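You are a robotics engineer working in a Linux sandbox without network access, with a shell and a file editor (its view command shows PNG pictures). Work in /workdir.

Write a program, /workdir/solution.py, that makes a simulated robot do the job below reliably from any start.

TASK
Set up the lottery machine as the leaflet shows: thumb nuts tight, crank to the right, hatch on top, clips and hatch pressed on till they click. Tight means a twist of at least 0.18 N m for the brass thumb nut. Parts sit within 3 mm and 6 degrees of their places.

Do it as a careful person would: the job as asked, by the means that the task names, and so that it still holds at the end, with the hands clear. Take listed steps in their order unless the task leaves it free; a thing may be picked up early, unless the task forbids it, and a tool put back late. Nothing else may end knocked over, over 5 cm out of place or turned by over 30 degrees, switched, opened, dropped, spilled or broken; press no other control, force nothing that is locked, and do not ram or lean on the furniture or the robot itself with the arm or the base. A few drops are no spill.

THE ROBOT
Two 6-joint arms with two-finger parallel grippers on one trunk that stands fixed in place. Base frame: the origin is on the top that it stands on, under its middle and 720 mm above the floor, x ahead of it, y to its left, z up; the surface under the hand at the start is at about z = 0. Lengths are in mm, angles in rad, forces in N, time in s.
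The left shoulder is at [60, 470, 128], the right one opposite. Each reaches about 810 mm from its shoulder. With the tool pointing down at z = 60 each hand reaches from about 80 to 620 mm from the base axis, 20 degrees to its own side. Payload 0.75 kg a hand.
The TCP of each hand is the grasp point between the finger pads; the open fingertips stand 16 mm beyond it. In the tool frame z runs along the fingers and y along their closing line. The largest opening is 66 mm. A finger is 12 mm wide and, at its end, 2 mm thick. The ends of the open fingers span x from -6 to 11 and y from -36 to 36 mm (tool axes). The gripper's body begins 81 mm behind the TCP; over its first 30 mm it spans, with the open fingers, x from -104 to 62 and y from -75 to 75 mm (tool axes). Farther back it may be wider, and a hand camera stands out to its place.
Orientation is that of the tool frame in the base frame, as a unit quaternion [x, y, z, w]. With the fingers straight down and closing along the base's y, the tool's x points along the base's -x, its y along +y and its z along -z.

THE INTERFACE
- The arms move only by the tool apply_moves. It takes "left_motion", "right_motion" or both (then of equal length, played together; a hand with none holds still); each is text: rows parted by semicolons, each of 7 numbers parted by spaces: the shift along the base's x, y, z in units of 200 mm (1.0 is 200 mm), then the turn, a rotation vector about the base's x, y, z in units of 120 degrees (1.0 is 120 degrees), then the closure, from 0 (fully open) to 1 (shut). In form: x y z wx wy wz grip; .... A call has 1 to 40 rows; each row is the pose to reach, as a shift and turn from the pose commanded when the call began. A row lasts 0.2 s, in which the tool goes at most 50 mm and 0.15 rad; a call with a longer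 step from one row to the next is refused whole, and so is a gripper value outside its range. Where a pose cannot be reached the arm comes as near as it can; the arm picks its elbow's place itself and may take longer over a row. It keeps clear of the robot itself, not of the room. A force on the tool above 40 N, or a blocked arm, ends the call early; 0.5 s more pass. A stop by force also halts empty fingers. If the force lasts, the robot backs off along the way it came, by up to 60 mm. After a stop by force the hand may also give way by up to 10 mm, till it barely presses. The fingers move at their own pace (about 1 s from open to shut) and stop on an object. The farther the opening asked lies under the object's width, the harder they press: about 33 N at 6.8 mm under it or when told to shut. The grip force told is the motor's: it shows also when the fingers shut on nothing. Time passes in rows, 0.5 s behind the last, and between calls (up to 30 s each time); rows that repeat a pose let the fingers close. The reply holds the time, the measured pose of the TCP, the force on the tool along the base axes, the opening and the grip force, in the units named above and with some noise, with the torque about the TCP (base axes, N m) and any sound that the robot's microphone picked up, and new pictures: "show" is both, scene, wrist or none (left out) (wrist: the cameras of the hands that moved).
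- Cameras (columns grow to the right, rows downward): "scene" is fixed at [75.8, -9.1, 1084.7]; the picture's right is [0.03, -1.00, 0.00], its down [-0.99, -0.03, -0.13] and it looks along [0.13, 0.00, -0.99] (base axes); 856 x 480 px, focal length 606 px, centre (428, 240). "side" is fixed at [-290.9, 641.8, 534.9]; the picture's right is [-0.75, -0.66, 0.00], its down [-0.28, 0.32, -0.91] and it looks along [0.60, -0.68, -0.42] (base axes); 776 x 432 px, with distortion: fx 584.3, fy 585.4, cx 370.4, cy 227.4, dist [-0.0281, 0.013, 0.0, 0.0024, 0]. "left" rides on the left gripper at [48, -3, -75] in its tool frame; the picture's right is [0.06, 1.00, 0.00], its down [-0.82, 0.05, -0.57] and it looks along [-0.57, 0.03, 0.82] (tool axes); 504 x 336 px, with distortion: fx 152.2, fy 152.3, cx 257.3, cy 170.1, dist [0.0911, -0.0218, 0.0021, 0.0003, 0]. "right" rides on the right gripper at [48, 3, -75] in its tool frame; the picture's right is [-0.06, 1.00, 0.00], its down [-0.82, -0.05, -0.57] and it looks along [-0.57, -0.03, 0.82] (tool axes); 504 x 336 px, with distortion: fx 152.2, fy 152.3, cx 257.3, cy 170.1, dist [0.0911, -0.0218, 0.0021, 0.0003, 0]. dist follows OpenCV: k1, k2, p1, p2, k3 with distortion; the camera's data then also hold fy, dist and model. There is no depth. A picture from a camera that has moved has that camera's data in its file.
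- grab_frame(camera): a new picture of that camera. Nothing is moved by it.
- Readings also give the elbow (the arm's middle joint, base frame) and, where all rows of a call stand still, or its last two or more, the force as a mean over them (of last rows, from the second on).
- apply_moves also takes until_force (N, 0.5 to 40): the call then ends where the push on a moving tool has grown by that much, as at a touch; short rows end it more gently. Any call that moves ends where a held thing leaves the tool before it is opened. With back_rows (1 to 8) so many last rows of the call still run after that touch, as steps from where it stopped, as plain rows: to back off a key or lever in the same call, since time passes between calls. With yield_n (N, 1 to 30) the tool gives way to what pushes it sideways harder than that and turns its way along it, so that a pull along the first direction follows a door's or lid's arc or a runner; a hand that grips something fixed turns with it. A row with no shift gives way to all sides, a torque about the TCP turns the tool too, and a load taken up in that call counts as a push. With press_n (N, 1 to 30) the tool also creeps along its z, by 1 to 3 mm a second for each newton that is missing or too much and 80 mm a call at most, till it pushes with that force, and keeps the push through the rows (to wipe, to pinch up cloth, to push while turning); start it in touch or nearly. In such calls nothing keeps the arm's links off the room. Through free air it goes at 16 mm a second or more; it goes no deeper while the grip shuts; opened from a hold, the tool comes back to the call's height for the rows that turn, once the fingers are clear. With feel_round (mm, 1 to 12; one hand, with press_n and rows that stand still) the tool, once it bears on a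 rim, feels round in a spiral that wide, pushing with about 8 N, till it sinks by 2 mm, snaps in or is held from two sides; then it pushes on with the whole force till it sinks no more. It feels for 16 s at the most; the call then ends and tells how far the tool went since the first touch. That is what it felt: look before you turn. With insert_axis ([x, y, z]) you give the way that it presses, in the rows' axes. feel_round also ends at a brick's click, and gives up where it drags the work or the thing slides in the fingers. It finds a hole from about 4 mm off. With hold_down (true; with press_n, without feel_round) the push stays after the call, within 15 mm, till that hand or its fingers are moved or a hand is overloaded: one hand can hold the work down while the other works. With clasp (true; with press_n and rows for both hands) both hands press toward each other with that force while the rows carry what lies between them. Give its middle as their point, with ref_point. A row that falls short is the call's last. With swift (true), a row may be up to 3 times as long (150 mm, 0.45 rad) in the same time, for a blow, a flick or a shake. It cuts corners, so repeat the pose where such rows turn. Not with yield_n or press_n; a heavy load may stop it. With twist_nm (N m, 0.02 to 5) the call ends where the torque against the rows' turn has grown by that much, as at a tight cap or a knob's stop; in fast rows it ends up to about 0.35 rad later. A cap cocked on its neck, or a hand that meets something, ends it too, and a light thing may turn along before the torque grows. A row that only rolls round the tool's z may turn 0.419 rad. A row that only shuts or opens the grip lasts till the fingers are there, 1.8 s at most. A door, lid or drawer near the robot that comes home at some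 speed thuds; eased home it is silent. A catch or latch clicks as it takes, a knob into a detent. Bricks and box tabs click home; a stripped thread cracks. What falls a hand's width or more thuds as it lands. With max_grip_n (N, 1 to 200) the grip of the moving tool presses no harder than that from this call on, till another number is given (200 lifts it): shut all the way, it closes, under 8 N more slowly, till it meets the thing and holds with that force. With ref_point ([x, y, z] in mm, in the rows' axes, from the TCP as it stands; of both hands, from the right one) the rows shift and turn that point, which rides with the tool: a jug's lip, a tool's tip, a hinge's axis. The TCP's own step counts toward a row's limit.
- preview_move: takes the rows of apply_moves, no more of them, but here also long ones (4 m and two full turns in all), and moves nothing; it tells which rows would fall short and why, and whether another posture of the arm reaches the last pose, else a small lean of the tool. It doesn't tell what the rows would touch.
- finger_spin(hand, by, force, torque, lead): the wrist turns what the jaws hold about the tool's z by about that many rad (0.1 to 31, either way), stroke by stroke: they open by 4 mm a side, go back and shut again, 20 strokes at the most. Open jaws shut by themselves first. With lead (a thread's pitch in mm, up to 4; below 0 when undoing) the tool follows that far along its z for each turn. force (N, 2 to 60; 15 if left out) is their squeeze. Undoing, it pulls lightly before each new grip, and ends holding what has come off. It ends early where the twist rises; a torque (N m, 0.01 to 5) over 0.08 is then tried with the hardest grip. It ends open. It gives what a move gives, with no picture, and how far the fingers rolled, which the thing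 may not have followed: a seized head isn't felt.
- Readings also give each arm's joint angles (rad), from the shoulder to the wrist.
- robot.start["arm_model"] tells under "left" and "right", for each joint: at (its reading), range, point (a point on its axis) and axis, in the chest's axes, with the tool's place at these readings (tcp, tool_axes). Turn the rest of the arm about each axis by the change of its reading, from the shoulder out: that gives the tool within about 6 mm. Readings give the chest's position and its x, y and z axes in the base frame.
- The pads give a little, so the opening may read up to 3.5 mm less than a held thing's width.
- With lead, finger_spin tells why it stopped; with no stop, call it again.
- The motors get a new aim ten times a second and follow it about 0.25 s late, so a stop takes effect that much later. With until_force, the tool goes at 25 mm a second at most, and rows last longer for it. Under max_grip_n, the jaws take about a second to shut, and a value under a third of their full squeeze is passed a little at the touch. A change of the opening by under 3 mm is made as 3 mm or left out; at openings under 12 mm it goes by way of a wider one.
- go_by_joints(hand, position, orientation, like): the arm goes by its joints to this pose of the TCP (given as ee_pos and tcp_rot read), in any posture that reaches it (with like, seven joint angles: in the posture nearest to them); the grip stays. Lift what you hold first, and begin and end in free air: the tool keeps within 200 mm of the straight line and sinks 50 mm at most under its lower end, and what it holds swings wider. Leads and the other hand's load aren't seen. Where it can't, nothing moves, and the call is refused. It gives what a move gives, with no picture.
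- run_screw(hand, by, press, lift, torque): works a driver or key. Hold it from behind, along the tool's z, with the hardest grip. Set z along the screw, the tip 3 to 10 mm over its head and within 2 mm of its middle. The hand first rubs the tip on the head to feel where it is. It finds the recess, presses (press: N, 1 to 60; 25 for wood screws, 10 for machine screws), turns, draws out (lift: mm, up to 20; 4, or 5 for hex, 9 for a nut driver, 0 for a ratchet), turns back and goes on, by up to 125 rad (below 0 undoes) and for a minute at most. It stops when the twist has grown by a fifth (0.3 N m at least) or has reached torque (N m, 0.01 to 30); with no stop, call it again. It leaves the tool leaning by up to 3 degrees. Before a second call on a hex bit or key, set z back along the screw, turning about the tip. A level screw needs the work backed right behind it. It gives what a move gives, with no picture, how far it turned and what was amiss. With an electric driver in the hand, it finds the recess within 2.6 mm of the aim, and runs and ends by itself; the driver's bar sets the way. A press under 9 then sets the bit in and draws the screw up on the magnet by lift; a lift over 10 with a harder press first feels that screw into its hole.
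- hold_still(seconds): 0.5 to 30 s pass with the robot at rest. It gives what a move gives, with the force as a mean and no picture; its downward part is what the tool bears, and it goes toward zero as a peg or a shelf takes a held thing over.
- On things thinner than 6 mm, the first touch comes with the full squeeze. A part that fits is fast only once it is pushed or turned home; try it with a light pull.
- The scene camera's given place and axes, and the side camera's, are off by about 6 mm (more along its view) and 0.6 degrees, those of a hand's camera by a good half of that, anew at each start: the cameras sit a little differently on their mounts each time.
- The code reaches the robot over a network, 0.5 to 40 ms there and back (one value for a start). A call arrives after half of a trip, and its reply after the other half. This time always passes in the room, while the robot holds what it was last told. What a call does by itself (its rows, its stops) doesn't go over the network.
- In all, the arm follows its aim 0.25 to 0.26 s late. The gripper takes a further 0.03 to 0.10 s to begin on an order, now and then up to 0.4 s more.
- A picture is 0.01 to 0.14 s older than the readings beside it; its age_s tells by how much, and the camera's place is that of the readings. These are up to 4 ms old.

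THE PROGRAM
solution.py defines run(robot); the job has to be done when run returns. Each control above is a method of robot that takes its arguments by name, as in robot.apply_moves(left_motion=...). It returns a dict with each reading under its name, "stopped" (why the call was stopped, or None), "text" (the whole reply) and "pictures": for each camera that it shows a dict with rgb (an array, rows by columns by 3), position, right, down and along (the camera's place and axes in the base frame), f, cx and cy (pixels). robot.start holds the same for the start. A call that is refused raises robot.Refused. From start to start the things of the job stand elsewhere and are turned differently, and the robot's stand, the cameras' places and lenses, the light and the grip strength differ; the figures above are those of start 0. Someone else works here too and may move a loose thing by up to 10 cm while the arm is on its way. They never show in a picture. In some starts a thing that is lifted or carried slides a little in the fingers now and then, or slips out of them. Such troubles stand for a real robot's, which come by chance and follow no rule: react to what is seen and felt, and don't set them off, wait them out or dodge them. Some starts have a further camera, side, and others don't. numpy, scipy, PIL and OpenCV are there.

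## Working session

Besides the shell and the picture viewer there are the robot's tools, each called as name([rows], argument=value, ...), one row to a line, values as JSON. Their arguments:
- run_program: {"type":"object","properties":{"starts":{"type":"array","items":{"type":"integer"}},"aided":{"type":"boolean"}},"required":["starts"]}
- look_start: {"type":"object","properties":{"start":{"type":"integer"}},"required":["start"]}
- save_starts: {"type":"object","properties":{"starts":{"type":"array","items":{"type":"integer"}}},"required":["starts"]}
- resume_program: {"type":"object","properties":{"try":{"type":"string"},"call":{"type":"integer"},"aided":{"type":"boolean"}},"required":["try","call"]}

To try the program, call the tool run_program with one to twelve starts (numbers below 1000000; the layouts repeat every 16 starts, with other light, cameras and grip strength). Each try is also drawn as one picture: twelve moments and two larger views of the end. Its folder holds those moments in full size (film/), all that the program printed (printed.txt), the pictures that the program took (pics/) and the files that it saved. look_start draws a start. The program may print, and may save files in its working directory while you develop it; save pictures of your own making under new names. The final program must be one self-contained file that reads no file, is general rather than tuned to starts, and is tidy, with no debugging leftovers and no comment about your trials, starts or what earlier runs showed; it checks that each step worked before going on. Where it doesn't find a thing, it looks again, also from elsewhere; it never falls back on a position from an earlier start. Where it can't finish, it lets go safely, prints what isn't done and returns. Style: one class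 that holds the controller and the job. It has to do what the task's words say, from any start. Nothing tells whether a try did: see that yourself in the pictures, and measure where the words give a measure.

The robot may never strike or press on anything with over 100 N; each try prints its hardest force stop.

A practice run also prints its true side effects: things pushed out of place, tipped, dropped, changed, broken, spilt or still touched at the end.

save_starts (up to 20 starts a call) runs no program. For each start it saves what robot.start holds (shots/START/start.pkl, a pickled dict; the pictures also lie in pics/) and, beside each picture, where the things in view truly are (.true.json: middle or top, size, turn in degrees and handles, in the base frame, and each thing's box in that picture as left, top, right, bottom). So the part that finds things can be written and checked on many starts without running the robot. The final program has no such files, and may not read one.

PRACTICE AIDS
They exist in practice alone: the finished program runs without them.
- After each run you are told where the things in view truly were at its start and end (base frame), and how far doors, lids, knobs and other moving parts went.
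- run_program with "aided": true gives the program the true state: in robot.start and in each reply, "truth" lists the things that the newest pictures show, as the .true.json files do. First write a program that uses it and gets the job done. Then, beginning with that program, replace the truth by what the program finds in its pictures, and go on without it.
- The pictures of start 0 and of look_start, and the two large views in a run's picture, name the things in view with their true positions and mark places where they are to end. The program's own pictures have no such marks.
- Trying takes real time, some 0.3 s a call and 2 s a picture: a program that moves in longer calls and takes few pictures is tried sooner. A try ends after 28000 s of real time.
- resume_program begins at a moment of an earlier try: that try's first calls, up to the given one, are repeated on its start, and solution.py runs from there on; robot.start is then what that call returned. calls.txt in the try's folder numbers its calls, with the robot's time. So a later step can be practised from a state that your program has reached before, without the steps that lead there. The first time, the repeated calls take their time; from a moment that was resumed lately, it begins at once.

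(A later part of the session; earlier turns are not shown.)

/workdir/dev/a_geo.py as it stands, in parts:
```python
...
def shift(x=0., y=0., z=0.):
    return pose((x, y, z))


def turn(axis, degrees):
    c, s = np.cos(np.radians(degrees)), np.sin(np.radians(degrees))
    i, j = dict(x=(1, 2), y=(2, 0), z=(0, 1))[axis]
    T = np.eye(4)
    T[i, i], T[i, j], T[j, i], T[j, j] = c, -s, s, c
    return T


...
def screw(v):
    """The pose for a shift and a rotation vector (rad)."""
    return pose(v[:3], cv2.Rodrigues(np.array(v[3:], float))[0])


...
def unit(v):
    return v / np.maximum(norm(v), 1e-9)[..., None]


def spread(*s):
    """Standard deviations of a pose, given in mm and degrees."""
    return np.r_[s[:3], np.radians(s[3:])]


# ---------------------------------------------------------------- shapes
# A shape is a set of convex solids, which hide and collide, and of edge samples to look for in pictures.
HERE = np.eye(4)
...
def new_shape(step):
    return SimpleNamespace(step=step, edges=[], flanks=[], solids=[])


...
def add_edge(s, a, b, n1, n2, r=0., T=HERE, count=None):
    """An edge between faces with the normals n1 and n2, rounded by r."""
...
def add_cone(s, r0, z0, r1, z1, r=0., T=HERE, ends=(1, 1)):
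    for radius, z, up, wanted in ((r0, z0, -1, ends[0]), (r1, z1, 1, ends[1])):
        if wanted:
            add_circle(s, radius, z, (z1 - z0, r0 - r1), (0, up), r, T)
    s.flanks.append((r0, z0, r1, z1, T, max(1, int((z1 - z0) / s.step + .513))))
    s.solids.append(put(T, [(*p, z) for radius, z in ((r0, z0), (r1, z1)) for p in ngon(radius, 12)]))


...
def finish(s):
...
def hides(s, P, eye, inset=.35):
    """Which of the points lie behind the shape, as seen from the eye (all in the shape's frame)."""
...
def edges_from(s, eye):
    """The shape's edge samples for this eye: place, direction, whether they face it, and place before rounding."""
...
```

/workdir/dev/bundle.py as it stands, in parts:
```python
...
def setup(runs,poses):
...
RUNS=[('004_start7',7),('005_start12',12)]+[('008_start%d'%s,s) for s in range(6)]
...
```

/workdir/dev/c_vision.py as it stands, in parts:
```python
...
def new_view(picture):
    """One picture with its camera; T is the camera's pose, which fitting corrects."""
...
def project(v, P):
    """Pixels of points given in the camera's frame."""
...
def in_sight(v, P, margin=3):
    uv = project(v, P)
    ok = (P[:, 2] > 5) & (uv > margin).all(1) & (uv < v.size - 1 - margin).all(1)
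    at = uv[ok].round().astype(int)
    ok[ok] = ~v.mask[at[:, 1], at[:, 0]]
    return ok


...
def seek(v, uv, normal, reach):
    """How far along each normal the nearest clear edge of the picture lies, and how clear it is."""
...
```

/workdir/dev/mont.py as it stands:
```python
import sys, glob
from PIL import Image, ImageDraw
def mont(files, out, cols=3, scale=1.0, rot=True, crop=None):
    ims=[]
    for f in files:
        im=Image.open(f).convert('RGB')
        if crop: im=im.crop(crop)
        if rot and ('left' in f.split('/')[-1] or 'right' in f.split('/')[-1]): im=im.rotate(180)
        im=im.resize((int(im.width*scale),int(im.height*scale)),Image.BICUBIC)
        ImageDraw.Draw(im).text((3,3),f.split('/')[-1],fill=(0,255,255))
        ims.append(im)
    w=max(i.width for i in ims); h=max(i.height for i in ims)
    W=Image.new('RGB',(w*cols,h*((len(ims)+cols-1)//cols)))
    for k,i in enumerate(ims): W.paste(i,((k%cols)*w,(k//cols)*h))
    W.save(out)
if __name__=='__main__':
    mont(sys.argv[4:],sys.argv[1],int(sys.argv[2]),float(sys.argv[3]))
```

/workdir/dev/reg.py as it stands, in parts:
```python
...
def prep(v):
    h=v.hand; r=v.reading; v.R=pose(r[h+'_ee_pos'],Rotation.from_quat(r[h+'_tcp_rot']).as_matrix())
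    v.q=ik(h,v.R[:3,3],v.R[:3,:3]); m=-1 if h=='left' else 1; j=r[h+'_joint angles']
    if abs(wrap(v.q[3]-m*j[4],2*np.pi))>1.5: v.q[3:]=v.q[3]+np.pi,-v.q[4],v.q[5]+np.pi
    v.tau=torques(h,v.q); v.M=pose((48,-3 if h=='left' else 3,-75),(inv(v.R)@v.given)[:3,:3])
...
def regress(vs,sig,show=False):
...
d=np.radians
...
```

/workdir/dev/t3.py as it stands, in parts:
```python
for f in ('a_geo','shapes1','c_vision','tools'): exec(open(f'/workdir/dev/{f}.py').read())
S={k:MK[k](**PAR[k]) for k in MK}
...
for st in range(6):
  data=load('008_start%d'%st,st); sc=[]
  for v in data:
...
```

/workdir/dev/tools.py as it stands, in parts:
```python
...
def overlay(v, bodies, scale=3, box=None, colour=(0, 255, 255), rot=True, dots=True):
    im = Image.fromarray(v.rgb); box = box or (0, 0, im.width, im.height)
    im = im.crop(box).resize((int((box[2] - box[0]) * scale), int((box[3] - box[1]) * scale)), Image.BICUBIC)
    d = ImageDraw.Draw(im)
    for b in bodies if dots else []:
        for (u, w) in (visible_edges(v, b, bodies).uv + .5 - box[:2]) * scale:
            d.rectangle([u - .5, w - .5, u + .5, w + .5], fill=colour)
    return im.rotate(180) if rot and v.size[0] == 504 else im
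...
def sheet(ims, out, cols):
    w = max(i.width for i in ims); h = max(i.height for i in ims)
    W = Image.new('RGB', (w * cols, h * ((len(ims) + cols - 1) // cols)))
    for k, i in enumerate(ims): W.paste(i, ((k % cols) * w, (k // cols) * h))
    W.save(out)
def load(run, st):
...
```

View /workdir/tmp/m.png

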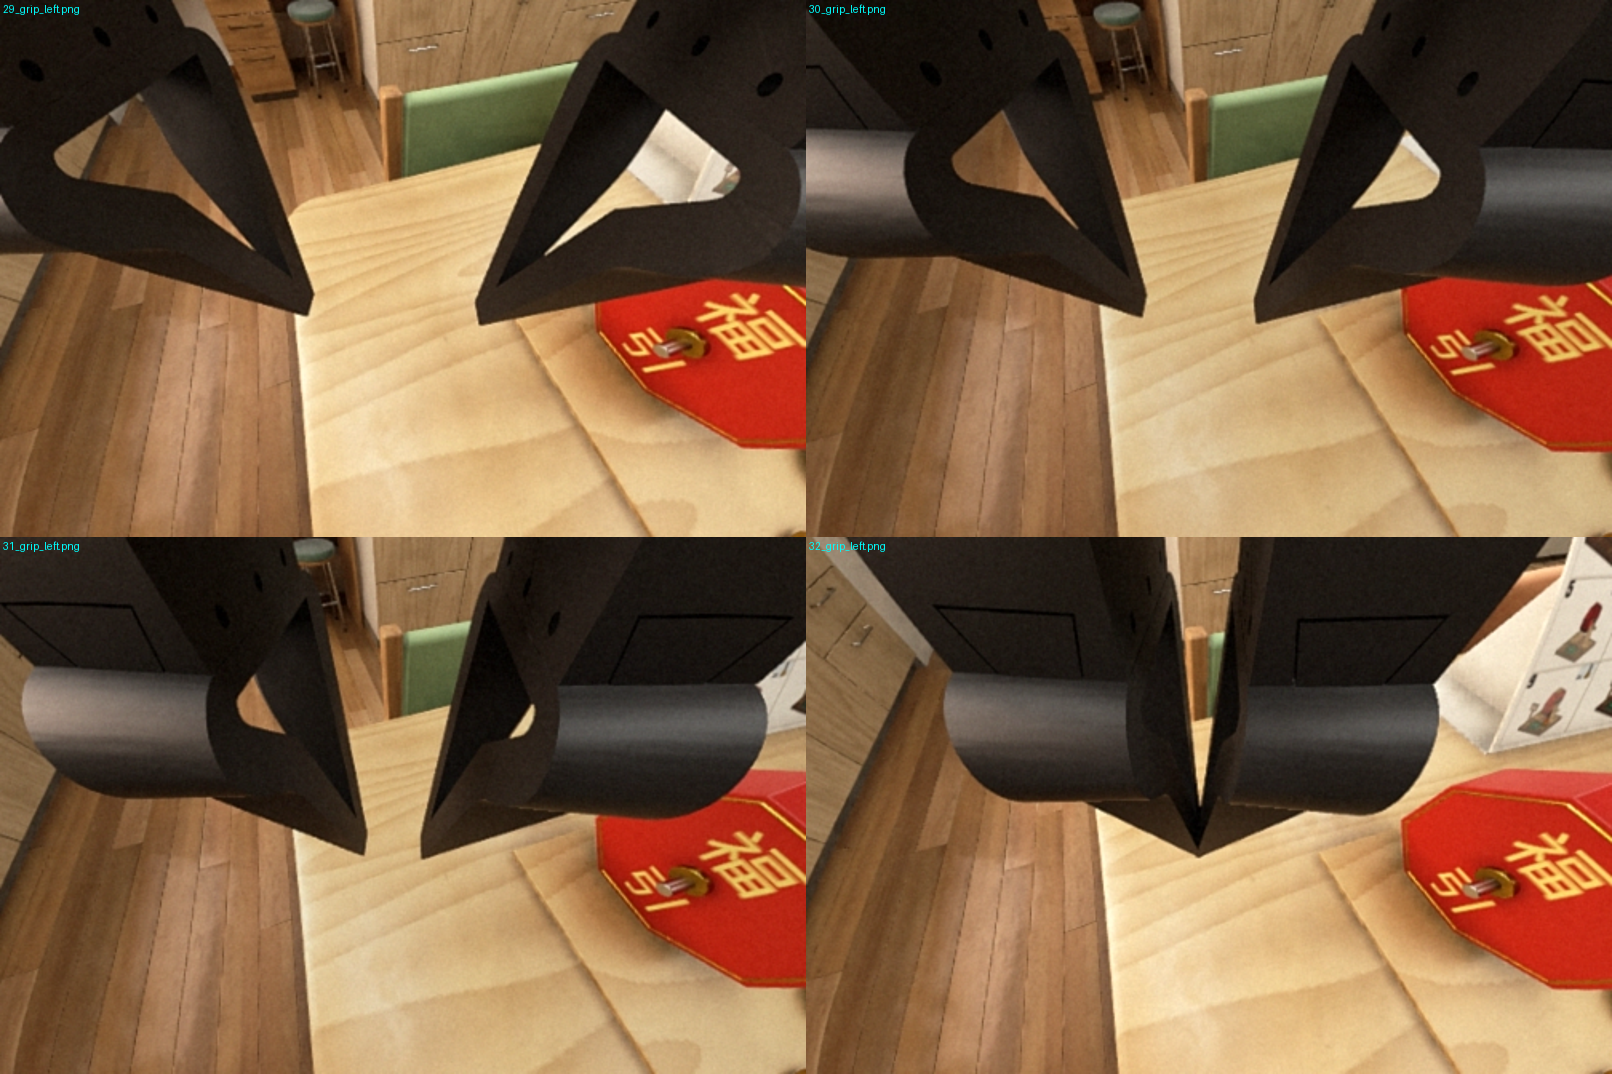

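```bash
cd /workdir; cat > dev/f1.py <<'E'
import sys; sys.argv=sys.argv[:1]
src=open('/workdir/dev/reg.py').read().split('if True:')[0]; exec(src)
poses=pickle.load(open('/workdir/tmp/camposes.pkl','rb'))
data,objs=setup(RUNS[2:],poses)
for v in data: prep(v)
out={}
for run,h in sorted({(v.run,v.hand) for v in data}):
    vs=[v for v in data if v.run==run and v.hand==h]; print(run,h,len(vs))
    base=np.r_[[d(3)]*6,8,5,2,1e-9,1e-9,1e-9,4,4,4,[d(.4)]*3]
    x=regress(vs,np.r_[base,[1e-9]*12]); out[run,h]=vs[0].M@screw(x[12:18])
pickle.dump(out,open('/workdir/tmp/mounts.pkl','wb'))
E
python3 dev/f1.py | grep -v sag
cat > dev/f2.py <<'E'
for f in ('a_geo','shapes1','c_vision','tools'): exec(open(f'/workdir/dev/{f}.py').read())
from scipy.optimize import least_squares
M=pickle.load(open('/workdir/tmp/mounts.pkl','rb'))['008_start0','left']
D=[pickle.load(open('/workdir/runs/008_start0/snap_%03d.pkl'%n,'rb')) for n in range(29,33)]
V=[new_view(d['pictures']['left']) for d in D]; W=[d['reading']['left_grip_width'] for d in D]; print(W)
def tri(name,*pts):
    def res(p):
        o=[]
        for X,Y in pts:
            k=int(X>=806)+2*int(Y>=537.6); x,y=X%806,Y%537.6; uv=np.array([504-x/1.6,336-y/1.6])-.5
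            s=1 if x<395 else -1
            o+=list(project(V[k],put(inv(M),[p[0],s*(p[1]+W[k]/2),p[2]]))-uv)
        return o
    s=least_squares(res,[5,5,-10]); print(name,s.x,np.abs(s.fun).max().round(1))
tri('tip top',(314,294),(476,300),(1147,295),(1255,300),(367,831),(421,834))
tri('tip bottom',(309,316),(479,325),(1143,317),(1256,323),(364,855),(422,859))
tri('apex',(200,30),(612,33),(1062,33),(1355,35),(305,573),(492,573))
tri('hollow top',(196,56),(605,60),(1058,58),(1352,63),(305,597),(490,600))
tri('hollow tip',(293,276),(497,287),(1130,277),(1269,285),(358,818),(431,820))
tri('outer corner',(215,798),(572,816),(1088,803),(1305,813))
tri('knuckle outer',(22,705),(767,722),(944,710),(1439,720))
tri('knuckle inner',(905,170),(1486,180),(207,710),(559,720))
tri('knuckle top outer',(32,670),(755,686),(947,674),(1433,684))
tri('knuckle bottom outer',(130,798),(660,818),(1040,801),(1360,813))
tri('rect inner',(133,606),(637,617),(1075,615),(1298,619))
tri('rect outer',(3,603),(792,618),(934,606),(1449,616))
E
python3 dev/f2.py
```

```text
008_start0 left 8
 joints [-0.76 -0.11  0.89  3.27  1.13  0.33] base [ 5.68 -6.85  0.54] [ 0. -0.  0.] mount [-0.55  1.15  1.23] [-0.2   0.25  0.19] 
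  rms [0.36 0.3  0.53 0.1  0.13 0.06]
008_start0 right 20
 joints [ 1.16  0.33  0.01 -3.94 -0.84  2.23] base [-4.36  5.46  0.12] [ 0. -0. -0.] mount [-2.69 -0.47  1.22] [ 0.16 -0.34 -0.15] 
  rms [0.16 0.25 0.44 0.06 0.04 0.03]
008_start1 left 8
 joints [-0.35 -0.43  0.39  0.85  0.04  0.43] base [ 2.74 -0.79  0.15] [0. 0. 0.] mount [-3.89  4.17 -7.95] [ 0.44 -0.13 -0.05] 
  rms [0.48 0.3  0.76 0.13 0.11 0.04]
008_start1 right 20
 joints [-0.41  0.28 -0.19  1.25  1.86  0.92] base [4.93 0.09 0.2 ] [-0.  0.  0.] mount [-2.05 -4.98  4.47] [-0.29  0.1   0.11] 
  rms [0.38 0.14 0.4  0.04 0.08 0.03]
008_start2 left 8
 joints [-0.48 -0.29  0.47  1.27 -0.2   0.62] base [ 1.9  -2.43  0.25] [ 0. -0. -0.] mount [-1.53 -1.67  4.49] [-0.08 -0.13 -0.06] 
  rms [0.36 0.28 0.51 0.08 0.12 0.06]
008_start2 right 20
 joints [ 0.01  0.16 -0.31  0.55 -1.36 -1.18] base [-4.45 -1.74  0.79] [ 0. -0.  0.] mount [ 3.12  1.08 -4.29] [-0.19  0.2   0.09] 
  rms [0.26 0.22 0.3  0.04 0.07 0.02]
008_start3 left 8
 joints [-1.41  0.72 -0.38  4.96  0.29  0.17] base [-2.7  -6.44 -0.15] [-0.  0. -0.] mount [-2.54 -0.41  3.94] [0.  0.1 0.1] 
  rms [0.54 0.37 0.63 0.08 0.16 0.03]
008_start3 right 20
 joints [-0.6   0.18 -0.1   1.84  1.5  -0.29] base [ 4.69 -0.09  0.06] [ 0.  0. -0.] mount [-2.01  2.82 -0.89] [0.03 0.33 0.24] 
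  rms [0.28 0.19 0.23 0.05 0.04 0.04]
008_start4 left 8
 joints [ 0.89 -0.71  0.15 -2.75  1.74  0.87] base [ 7.89  1.96 -0.99] [ 0. -0.  0.] mount [ 4.15  0.76 -0.61] [0.17 0.12 0.06] 
  rms [0.51 0.45 1.32 0.18 0.11 0.04]
008_start4 right 20
 joints [ 0.16  0.03  0.38 -0.78 -0.62 -0.55] base [-0.85  2.74  0.19] [0. 0. 0.] mount [-2.86 -1.95  3.51] [-0.03  0.01  0.03] 
  rms [0.22 0.18 0.24 0.05 0.04 0.02]
008_start5 left 8
 joints [ 0.27  0.13 -0.06 -0.39 -0.08  0.6 ] base [-2.38 -1.49 -0.47] [-0.  0.  0.] mount [ 1.44  0.15 -0.76] [-0.34 -0.1  -0.06] 
  rms [0.42 0.35 0.54 0.08 0.15 0.08]
008_start5 right 20
 joints [-0.01  0.13 -0.38  0.67 -1.18  2.53] base [-3.34 -2.57  0.52] [-0.  0. -0.] mount [1.59 0.17 9.24] [-0.2  -0.36 -0.2 ] 
  rms [0.31 0.19 0.31 0.04 0.08 0.03]
[66.0, 44.0, 22.0, 0.0]
tip top [-1.32  0.17 14.74] 1.0
tip bottom [ 7.76  0.55 17.32] 0.5
apex [-22.2    7.93 -58.45] 1.9
hollow top [-17.34   7.61 -55.8 ] 1.5
hollow tip [ 2.41  1.66 -3.17] 0.9
outer corner [ 21.28  20.15 -37.79] 4.5
knuckle outer [ 24.67  24.58 -58.76] 4.2
knuckle inner [ 22.79   8.3  -57.63] 3.3
knuckle top outer [ 21.4   24.34 -60.46] 1.9
knuckle bottom outer [ 27.75  22.07 -47.33] 12.6
rect inner [ 20.51   9.99 -65.8 ] 6.1
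rect outer [ 20.62  21.81 -65.83] 4.6
```

```bash
cd /workdir; python3 dev/mont.py tmp/m.png 3 1 tmp/v8_1/29_grip_left.png tmp/v8_1/31_grip_left.png tmp/v8_1/32_grip_left.png tmp/v8_5/33_grip_right.png tmp/v8_5/35_grip_right.png tmp/v8_5/36_grip_right.png
```

```text
(no output)
```

View /workdir/tmp/m.png

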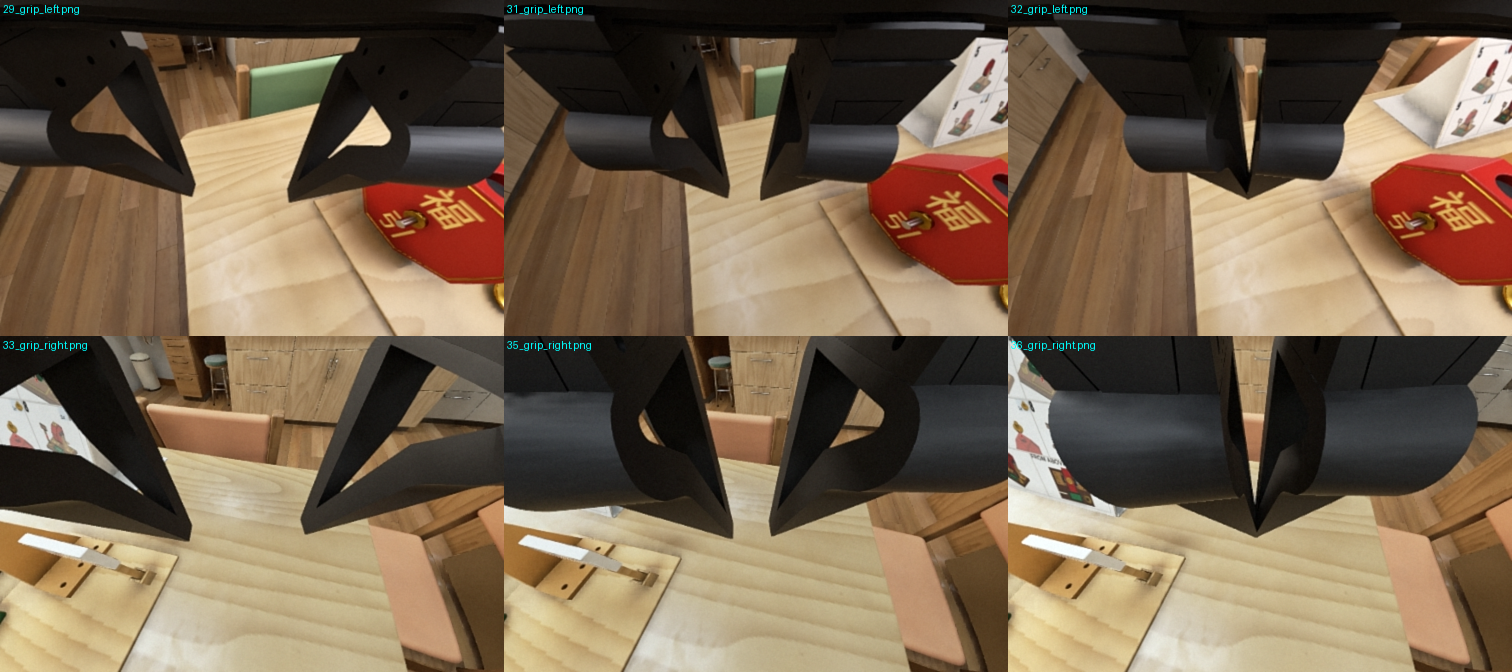

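```bash
cd /workdir; cat > dev/f3.py <<'E'
for f in ('a_geo','shapes1','c_vision','tools'): exec(open(f'/workdir/dev/{f}.py').read())
from scipy.optimize import least_squares
MO=pickle.load(open('/workdir/tmp/mounts.pkl','rb'))
G=dict(ax=-2,ay=.1,az=15.5,bx=8,by=.5,bz=17,cx=-21,cy=7.5,dx=21,dy=20,kx=14,kz=-57,kr=10.5,ky=24.5)
def fingers(width,ax,ay,az,bx,by,bz,cx,cy,dx,dy,kx,kz,kr,ky):
    s=new_shape(3)
    for side in (-1,1):
        T=np.diag([1.,side,1,1])@shift(y=width/2)
        A,B,C,D=np.array([(ax,ay,az),(bx,by,bz),(cx,cy,-55),(dx,dy,-38)])
        for a,b,n in ((A+(C-A)*.03,A+(C-A)*.8,12),(B+(D-B)*.03,B+(D-B)*.7,12),(A*.8+B*.2,A*.2+B*.8,2)):
            add_edge(s,a,b,(1,0,-1),(1,0,-1.01),0,T,n)
        add_cone(s,kr,10,kr,ky-2,T=T@shift(kx,0,kz)@turn('x',-90),ends=(0,0)); s.flanks[-1]=s.flanks[-1][:-1]+(3,)
    return finish(s)
data=[]; rng=np.random.default_rng(0)
for st in range(6):
    for n in (29,30,31,33,34,35):
        d=pickle.load(open('/workdir/runs/008_start%d/snap_%03d.pkl'%(st,n),'rb')); h=d['cam']
        v=new_view(d['pictures'][h]); v.key=('008_start%d'%st,h); v.w=d['reading'][h+'_grip_width']; data.append(v)
keys=sorted(MO); names=list(G); x=np.r_[[G[k] for k in names],np.zeros(6*len(keys))]; x0=x.copy()
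sig=np.r_[[3]*len(names),np.tile(spread(1.,1.,1.,.15,.15,.15),len(keys))]
def samples(x,v,S):
    i=len(names)+6*keys.index(v.key); v.T=MO[v.key]@screw(x[i:i+6])
    P,D,keep,sharp=edges_from(S[v.w],v.T[:3,3]); return put(inv(v.T),P),D@v.T[:3,:3],sharp
for reach in (8,8,5,3,2,1.5):
    S={w:fingers(w,*x[:len(names)]) for w in {v.w for v in data}}; obs=[]
    for v in data:
        P,D,sharp=samples(x,v,S); ok=in_sight(v,P)&~hides(S[v.w],sharp,v.T[:3,3],.6)
        ok[52:]&=sharp[52:,2]>-57
        uv=project(v,P[ok]); al=project(v,P[ok]+.01*D[ok])-uv; n=unit(np.c_[-al[:,1],al[:,0]])
        r,c=seek(v,uv,n,reach); obs.append((ok,uv+r[:,None]*n,n,c))
    def res(x):
        S={w:fingers(w,*x[:len(names)]) for w in {v.w for v in data}}
        return np.r_[np.concatenate([((project(v,samples(x,v,S)[0][ok])-uv)*n).sum(1)*c for v,(ok,uv,n,c) in zip(data,obs)])/(.2*reach),(x-x0)/sig]
    s=least_squares(res,x,loss='cauchy',x_scale=sig,max_nfev=6); x=s.x
    print(reach,np.median(np.abs(s.fun[:-len(x)]))*.2*reach,dict(zip(names,x[:len(names)].round(2).tolist())),flush=True)
print(x[len(names):].reshape(-1,6)*[1,1,1,57,57,57])
S={w:fingers(w,*x[:len(names)]) for w in {v.w for v in data}}; ims=[]
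for v in data[6:9]+data[-3:]:
    samples(x,v,S); ims.append(overlay(v,[SimpleNamespace(shape=S[v.w],T=HERE)],1))
sheet(ims,'/workdir/tmp/m.png',3)
pickle.dump({k:MO[k]@screw(x[len(names)+6*i:][:6]) for i,k in enumerate(keys)},open('/workdir/tmp/mounts2.pkl','wb'))
E
time python3 dev/f3.py
```

```text
8 0.2129273808466329 {'ax': -2.24, 'ay': 0.4, 'az': 15.96, 'bx': 8.44, 'by': 0.37, 'bz': 17.51, 'cx': -23.24, 'cy': 6.08, 'dx': 21.04, 'dy': 20.72, 'kx': 13.89, 'kz': -56.97, 'kr': 10.44, 'ky': 24.5}
8 0.10382373588523704 {'ax': -1.01, 'ay': 0.01, 'az': 15.49, 'bx': 8.75, 'by': 0.33, 'bz': 16.66, 'cx': -26.59, 'cy': 7.06, 'dx': 19.63, 'dy': 24.98, 'kx': 11.51, 'kz': -55.17, 'kr': 10.58, 'ky': 24.36}
5 0.07982026373745954 {'ax': -1.0, 'ay': -0.0, 'az': 15.34, 'bx': 8.76, 'by': 0.33, 'bz': 16.6, 'cx': -26.8, 'cy': 7.14, 'dx': 19.38, 'dy': 25.73, 'kx': 11.7, 'kz': -55.39, 'kr': 10.46, 'ky': 24.55}
3 0.07083834007022688 {'ax': -1.01, 'ay': -0.01, 'az': 15.28, 'bx': 8.76, 'by': 0.32, 'bz': 16.57, 'cx': -26.82, 'cy': 7.15, 'dx': 19.33, 'dy': 25.83, 'kx': 11.94, 'kz': -55.63, 'kr': 10.32, 'ky': 24.52}
2 0.06896750818145783 {'ax': -1.02, 'ay': -0.01, 'az': 15.24, 'bx': 8.75, 'by': 0.31, 'bz': 16.56, 'cx': -26.84, 'cy': 7.16, 'dx': 19.32, 'dy': 25.86, 'kx': 12.12, 'kz': -55.82, 'kr': 10.29, 'ky': 24.52}
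1.5 0.06593818553720182 {'ax': -1.02, 'ay': -0.01, 'az': 15.21, 'bx': 8.73, 'by': 0.31, 'bz': 16.59, 'cx': -26.86, 'cy': 7.17, 'dx': 19.31, 'dy': 25.88, 'kx': 12.5, 'kz': -56.09, 'kr': 10.23, 'ky': 24.52}
[[ 0.09  0.06 -0.02 -0.01 -0.11  0.19]
 [ 0.52  0.12  0.2   0.08 -0.02  0.13]
 [-0.07 -0.4  -0.09 -0.11  0.13  0.06]
 [ 0.25 -0.2   1.19  0.06  0.08 -0.29]
 [-0.05 -0.21 -0.13 -0.17  0.03  0.18]
 [-0.05  0.16  0.07  0.02 -0.06 -0.18]
 [-0.88  0.19 -0.45  0.11  0.07 -0.23]
 [ 0.03 -0.04  0.15  0.06 -0.02 -0.06]
 [-0.25 -0.25 -1.01 -0.36  0.43 -0.02]
 [ 0.97 -0.21  0.29 -0.01 -0.39  0.44]
 [-0.42  0.28  0.17  0.03  0.07 -0.21]
 [-0.03  0.18 -1.03 -0.18 -0.41  0.08]]
real	0m52.095s
user	0m55.058s
sys	0m0.172s
```

View /workdir/tmp/m.png

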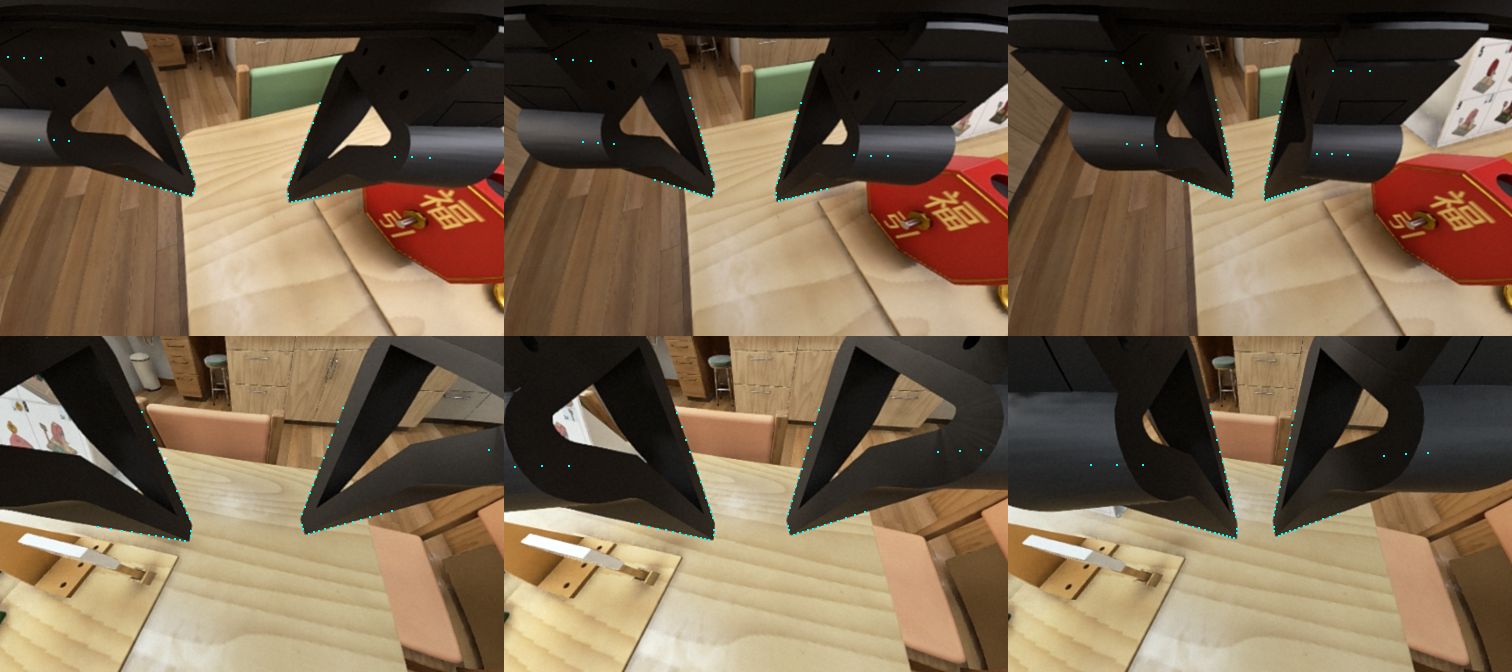

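```bash
cd /workdir; sed -i 's/^G=dict.*/G=dict(ax=-1,ay=0,az=15.2,bx=8.7,by=.3,bz=16.6,cx=-26.9,cy=7.2,dx=19.3,dy=25.9,kx=18,kz=-52,kr=9.5,ky=24.5)/; s/for reach in (8,8,5,3,2,1.5)/for reach in (12,8,4,2,1.5)/' dev/f3.py; python3 dev/f3.py
```

```text
12 0.2404229164641234 {'ax': -1.0, 'ay': -0.01, 'az': 15.21, 'bx': 8.76, 'by': 0.29, 'bz': 16.62, 'cx': -26.92, 'cy': 7.14, 'dx': 19.3, 'dy': 25.9, 'kx': 18.43, 'kz': -51.54, 'kr': 10.11, 'ky': 24.5}
8 0.11769083061736628 {'ax': -1.0, 'ay': -0.01, 'az': 15.24, 'bx': 8.81, 'by': 0.28, 'bz': 16.52, 'cx': -26.92, 'cy': 7.17, 'dx': 19.35, 'dy': 25.79, 'kx': 17.09, 'kz': -49.79, 'kr': 10.22, 'ky': 24.99}
4 0.09300865723594434 {'ax': -0.99, 'ay': -0.01, 'az': 15.26, 'bx': 8.74, 'by': 0.33, 'bz': 16.65, 'cx': -26.87, 'cy': 7.16, 'dx': 19.4, 'dy': 25.64, 'kx': 16.39, 'kz': -49.45, 'kr': 10.53, 'ky': 24.51}
2 0.08493657087668703 {'ax': -0.97, 'ay': -0.02, 'az': 15.26, 'bx': 8.75, 'by': 0.35, 'bz': 16.67, 'cx': -26.88, 'cy': 7.18, 'dx': 19.41, 'dy': 25.68, 'kx': 13.01, 'kz': -51.87, 'kr': 14.66, 'ky': 24.39}
1.5 0.08138347751690704 {'ax': -0.97, 'ay': -0.02, 'az': 15.28, 'bx': 8.77, 'by': 0.32, 'bz': 16.58, 'cx': -26.91, 'cy': 7.18, 'dx': 19.3, 'dy': 25.93, 'kx': -27.98, 'kz': -82.73, 'kr': 65.85, 'ky': 23.91}
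[[ 0.09  0.05  0.01  0.   -0.11  0.21]
 [ 0.51  0.35  0.11  0.24 -0.02  0.11]
 [-0.03 -0.4  -0.07 -0.08  0.11  0.08]
 [ 0.26 -0.1   1.16  0.14  0.06 -0.3 ]
 [-0.06 -0.27 -0.06 -0.19  0.04  0.19]
 [-0.02  0.55 -0.01  0.27 -0.08 -0.21]
 [-0.87  0.01 -0.31  0.03  0.06 -0.24]
 [-0.   -0.13  0.22  0.04 -0.01 -0.08]
 [-0.23 -0.24 -0.99 -0.34  0.42  0.  ]
 [ 0.95 -0.38  0.43 -0.09 -0.38  0.43]
 [-0.43  0.28  0.23  0.05  0.08 -0.2 ]
 [-0.01  0.19 -0.99 -0.15 -0.41  0.09]]
```

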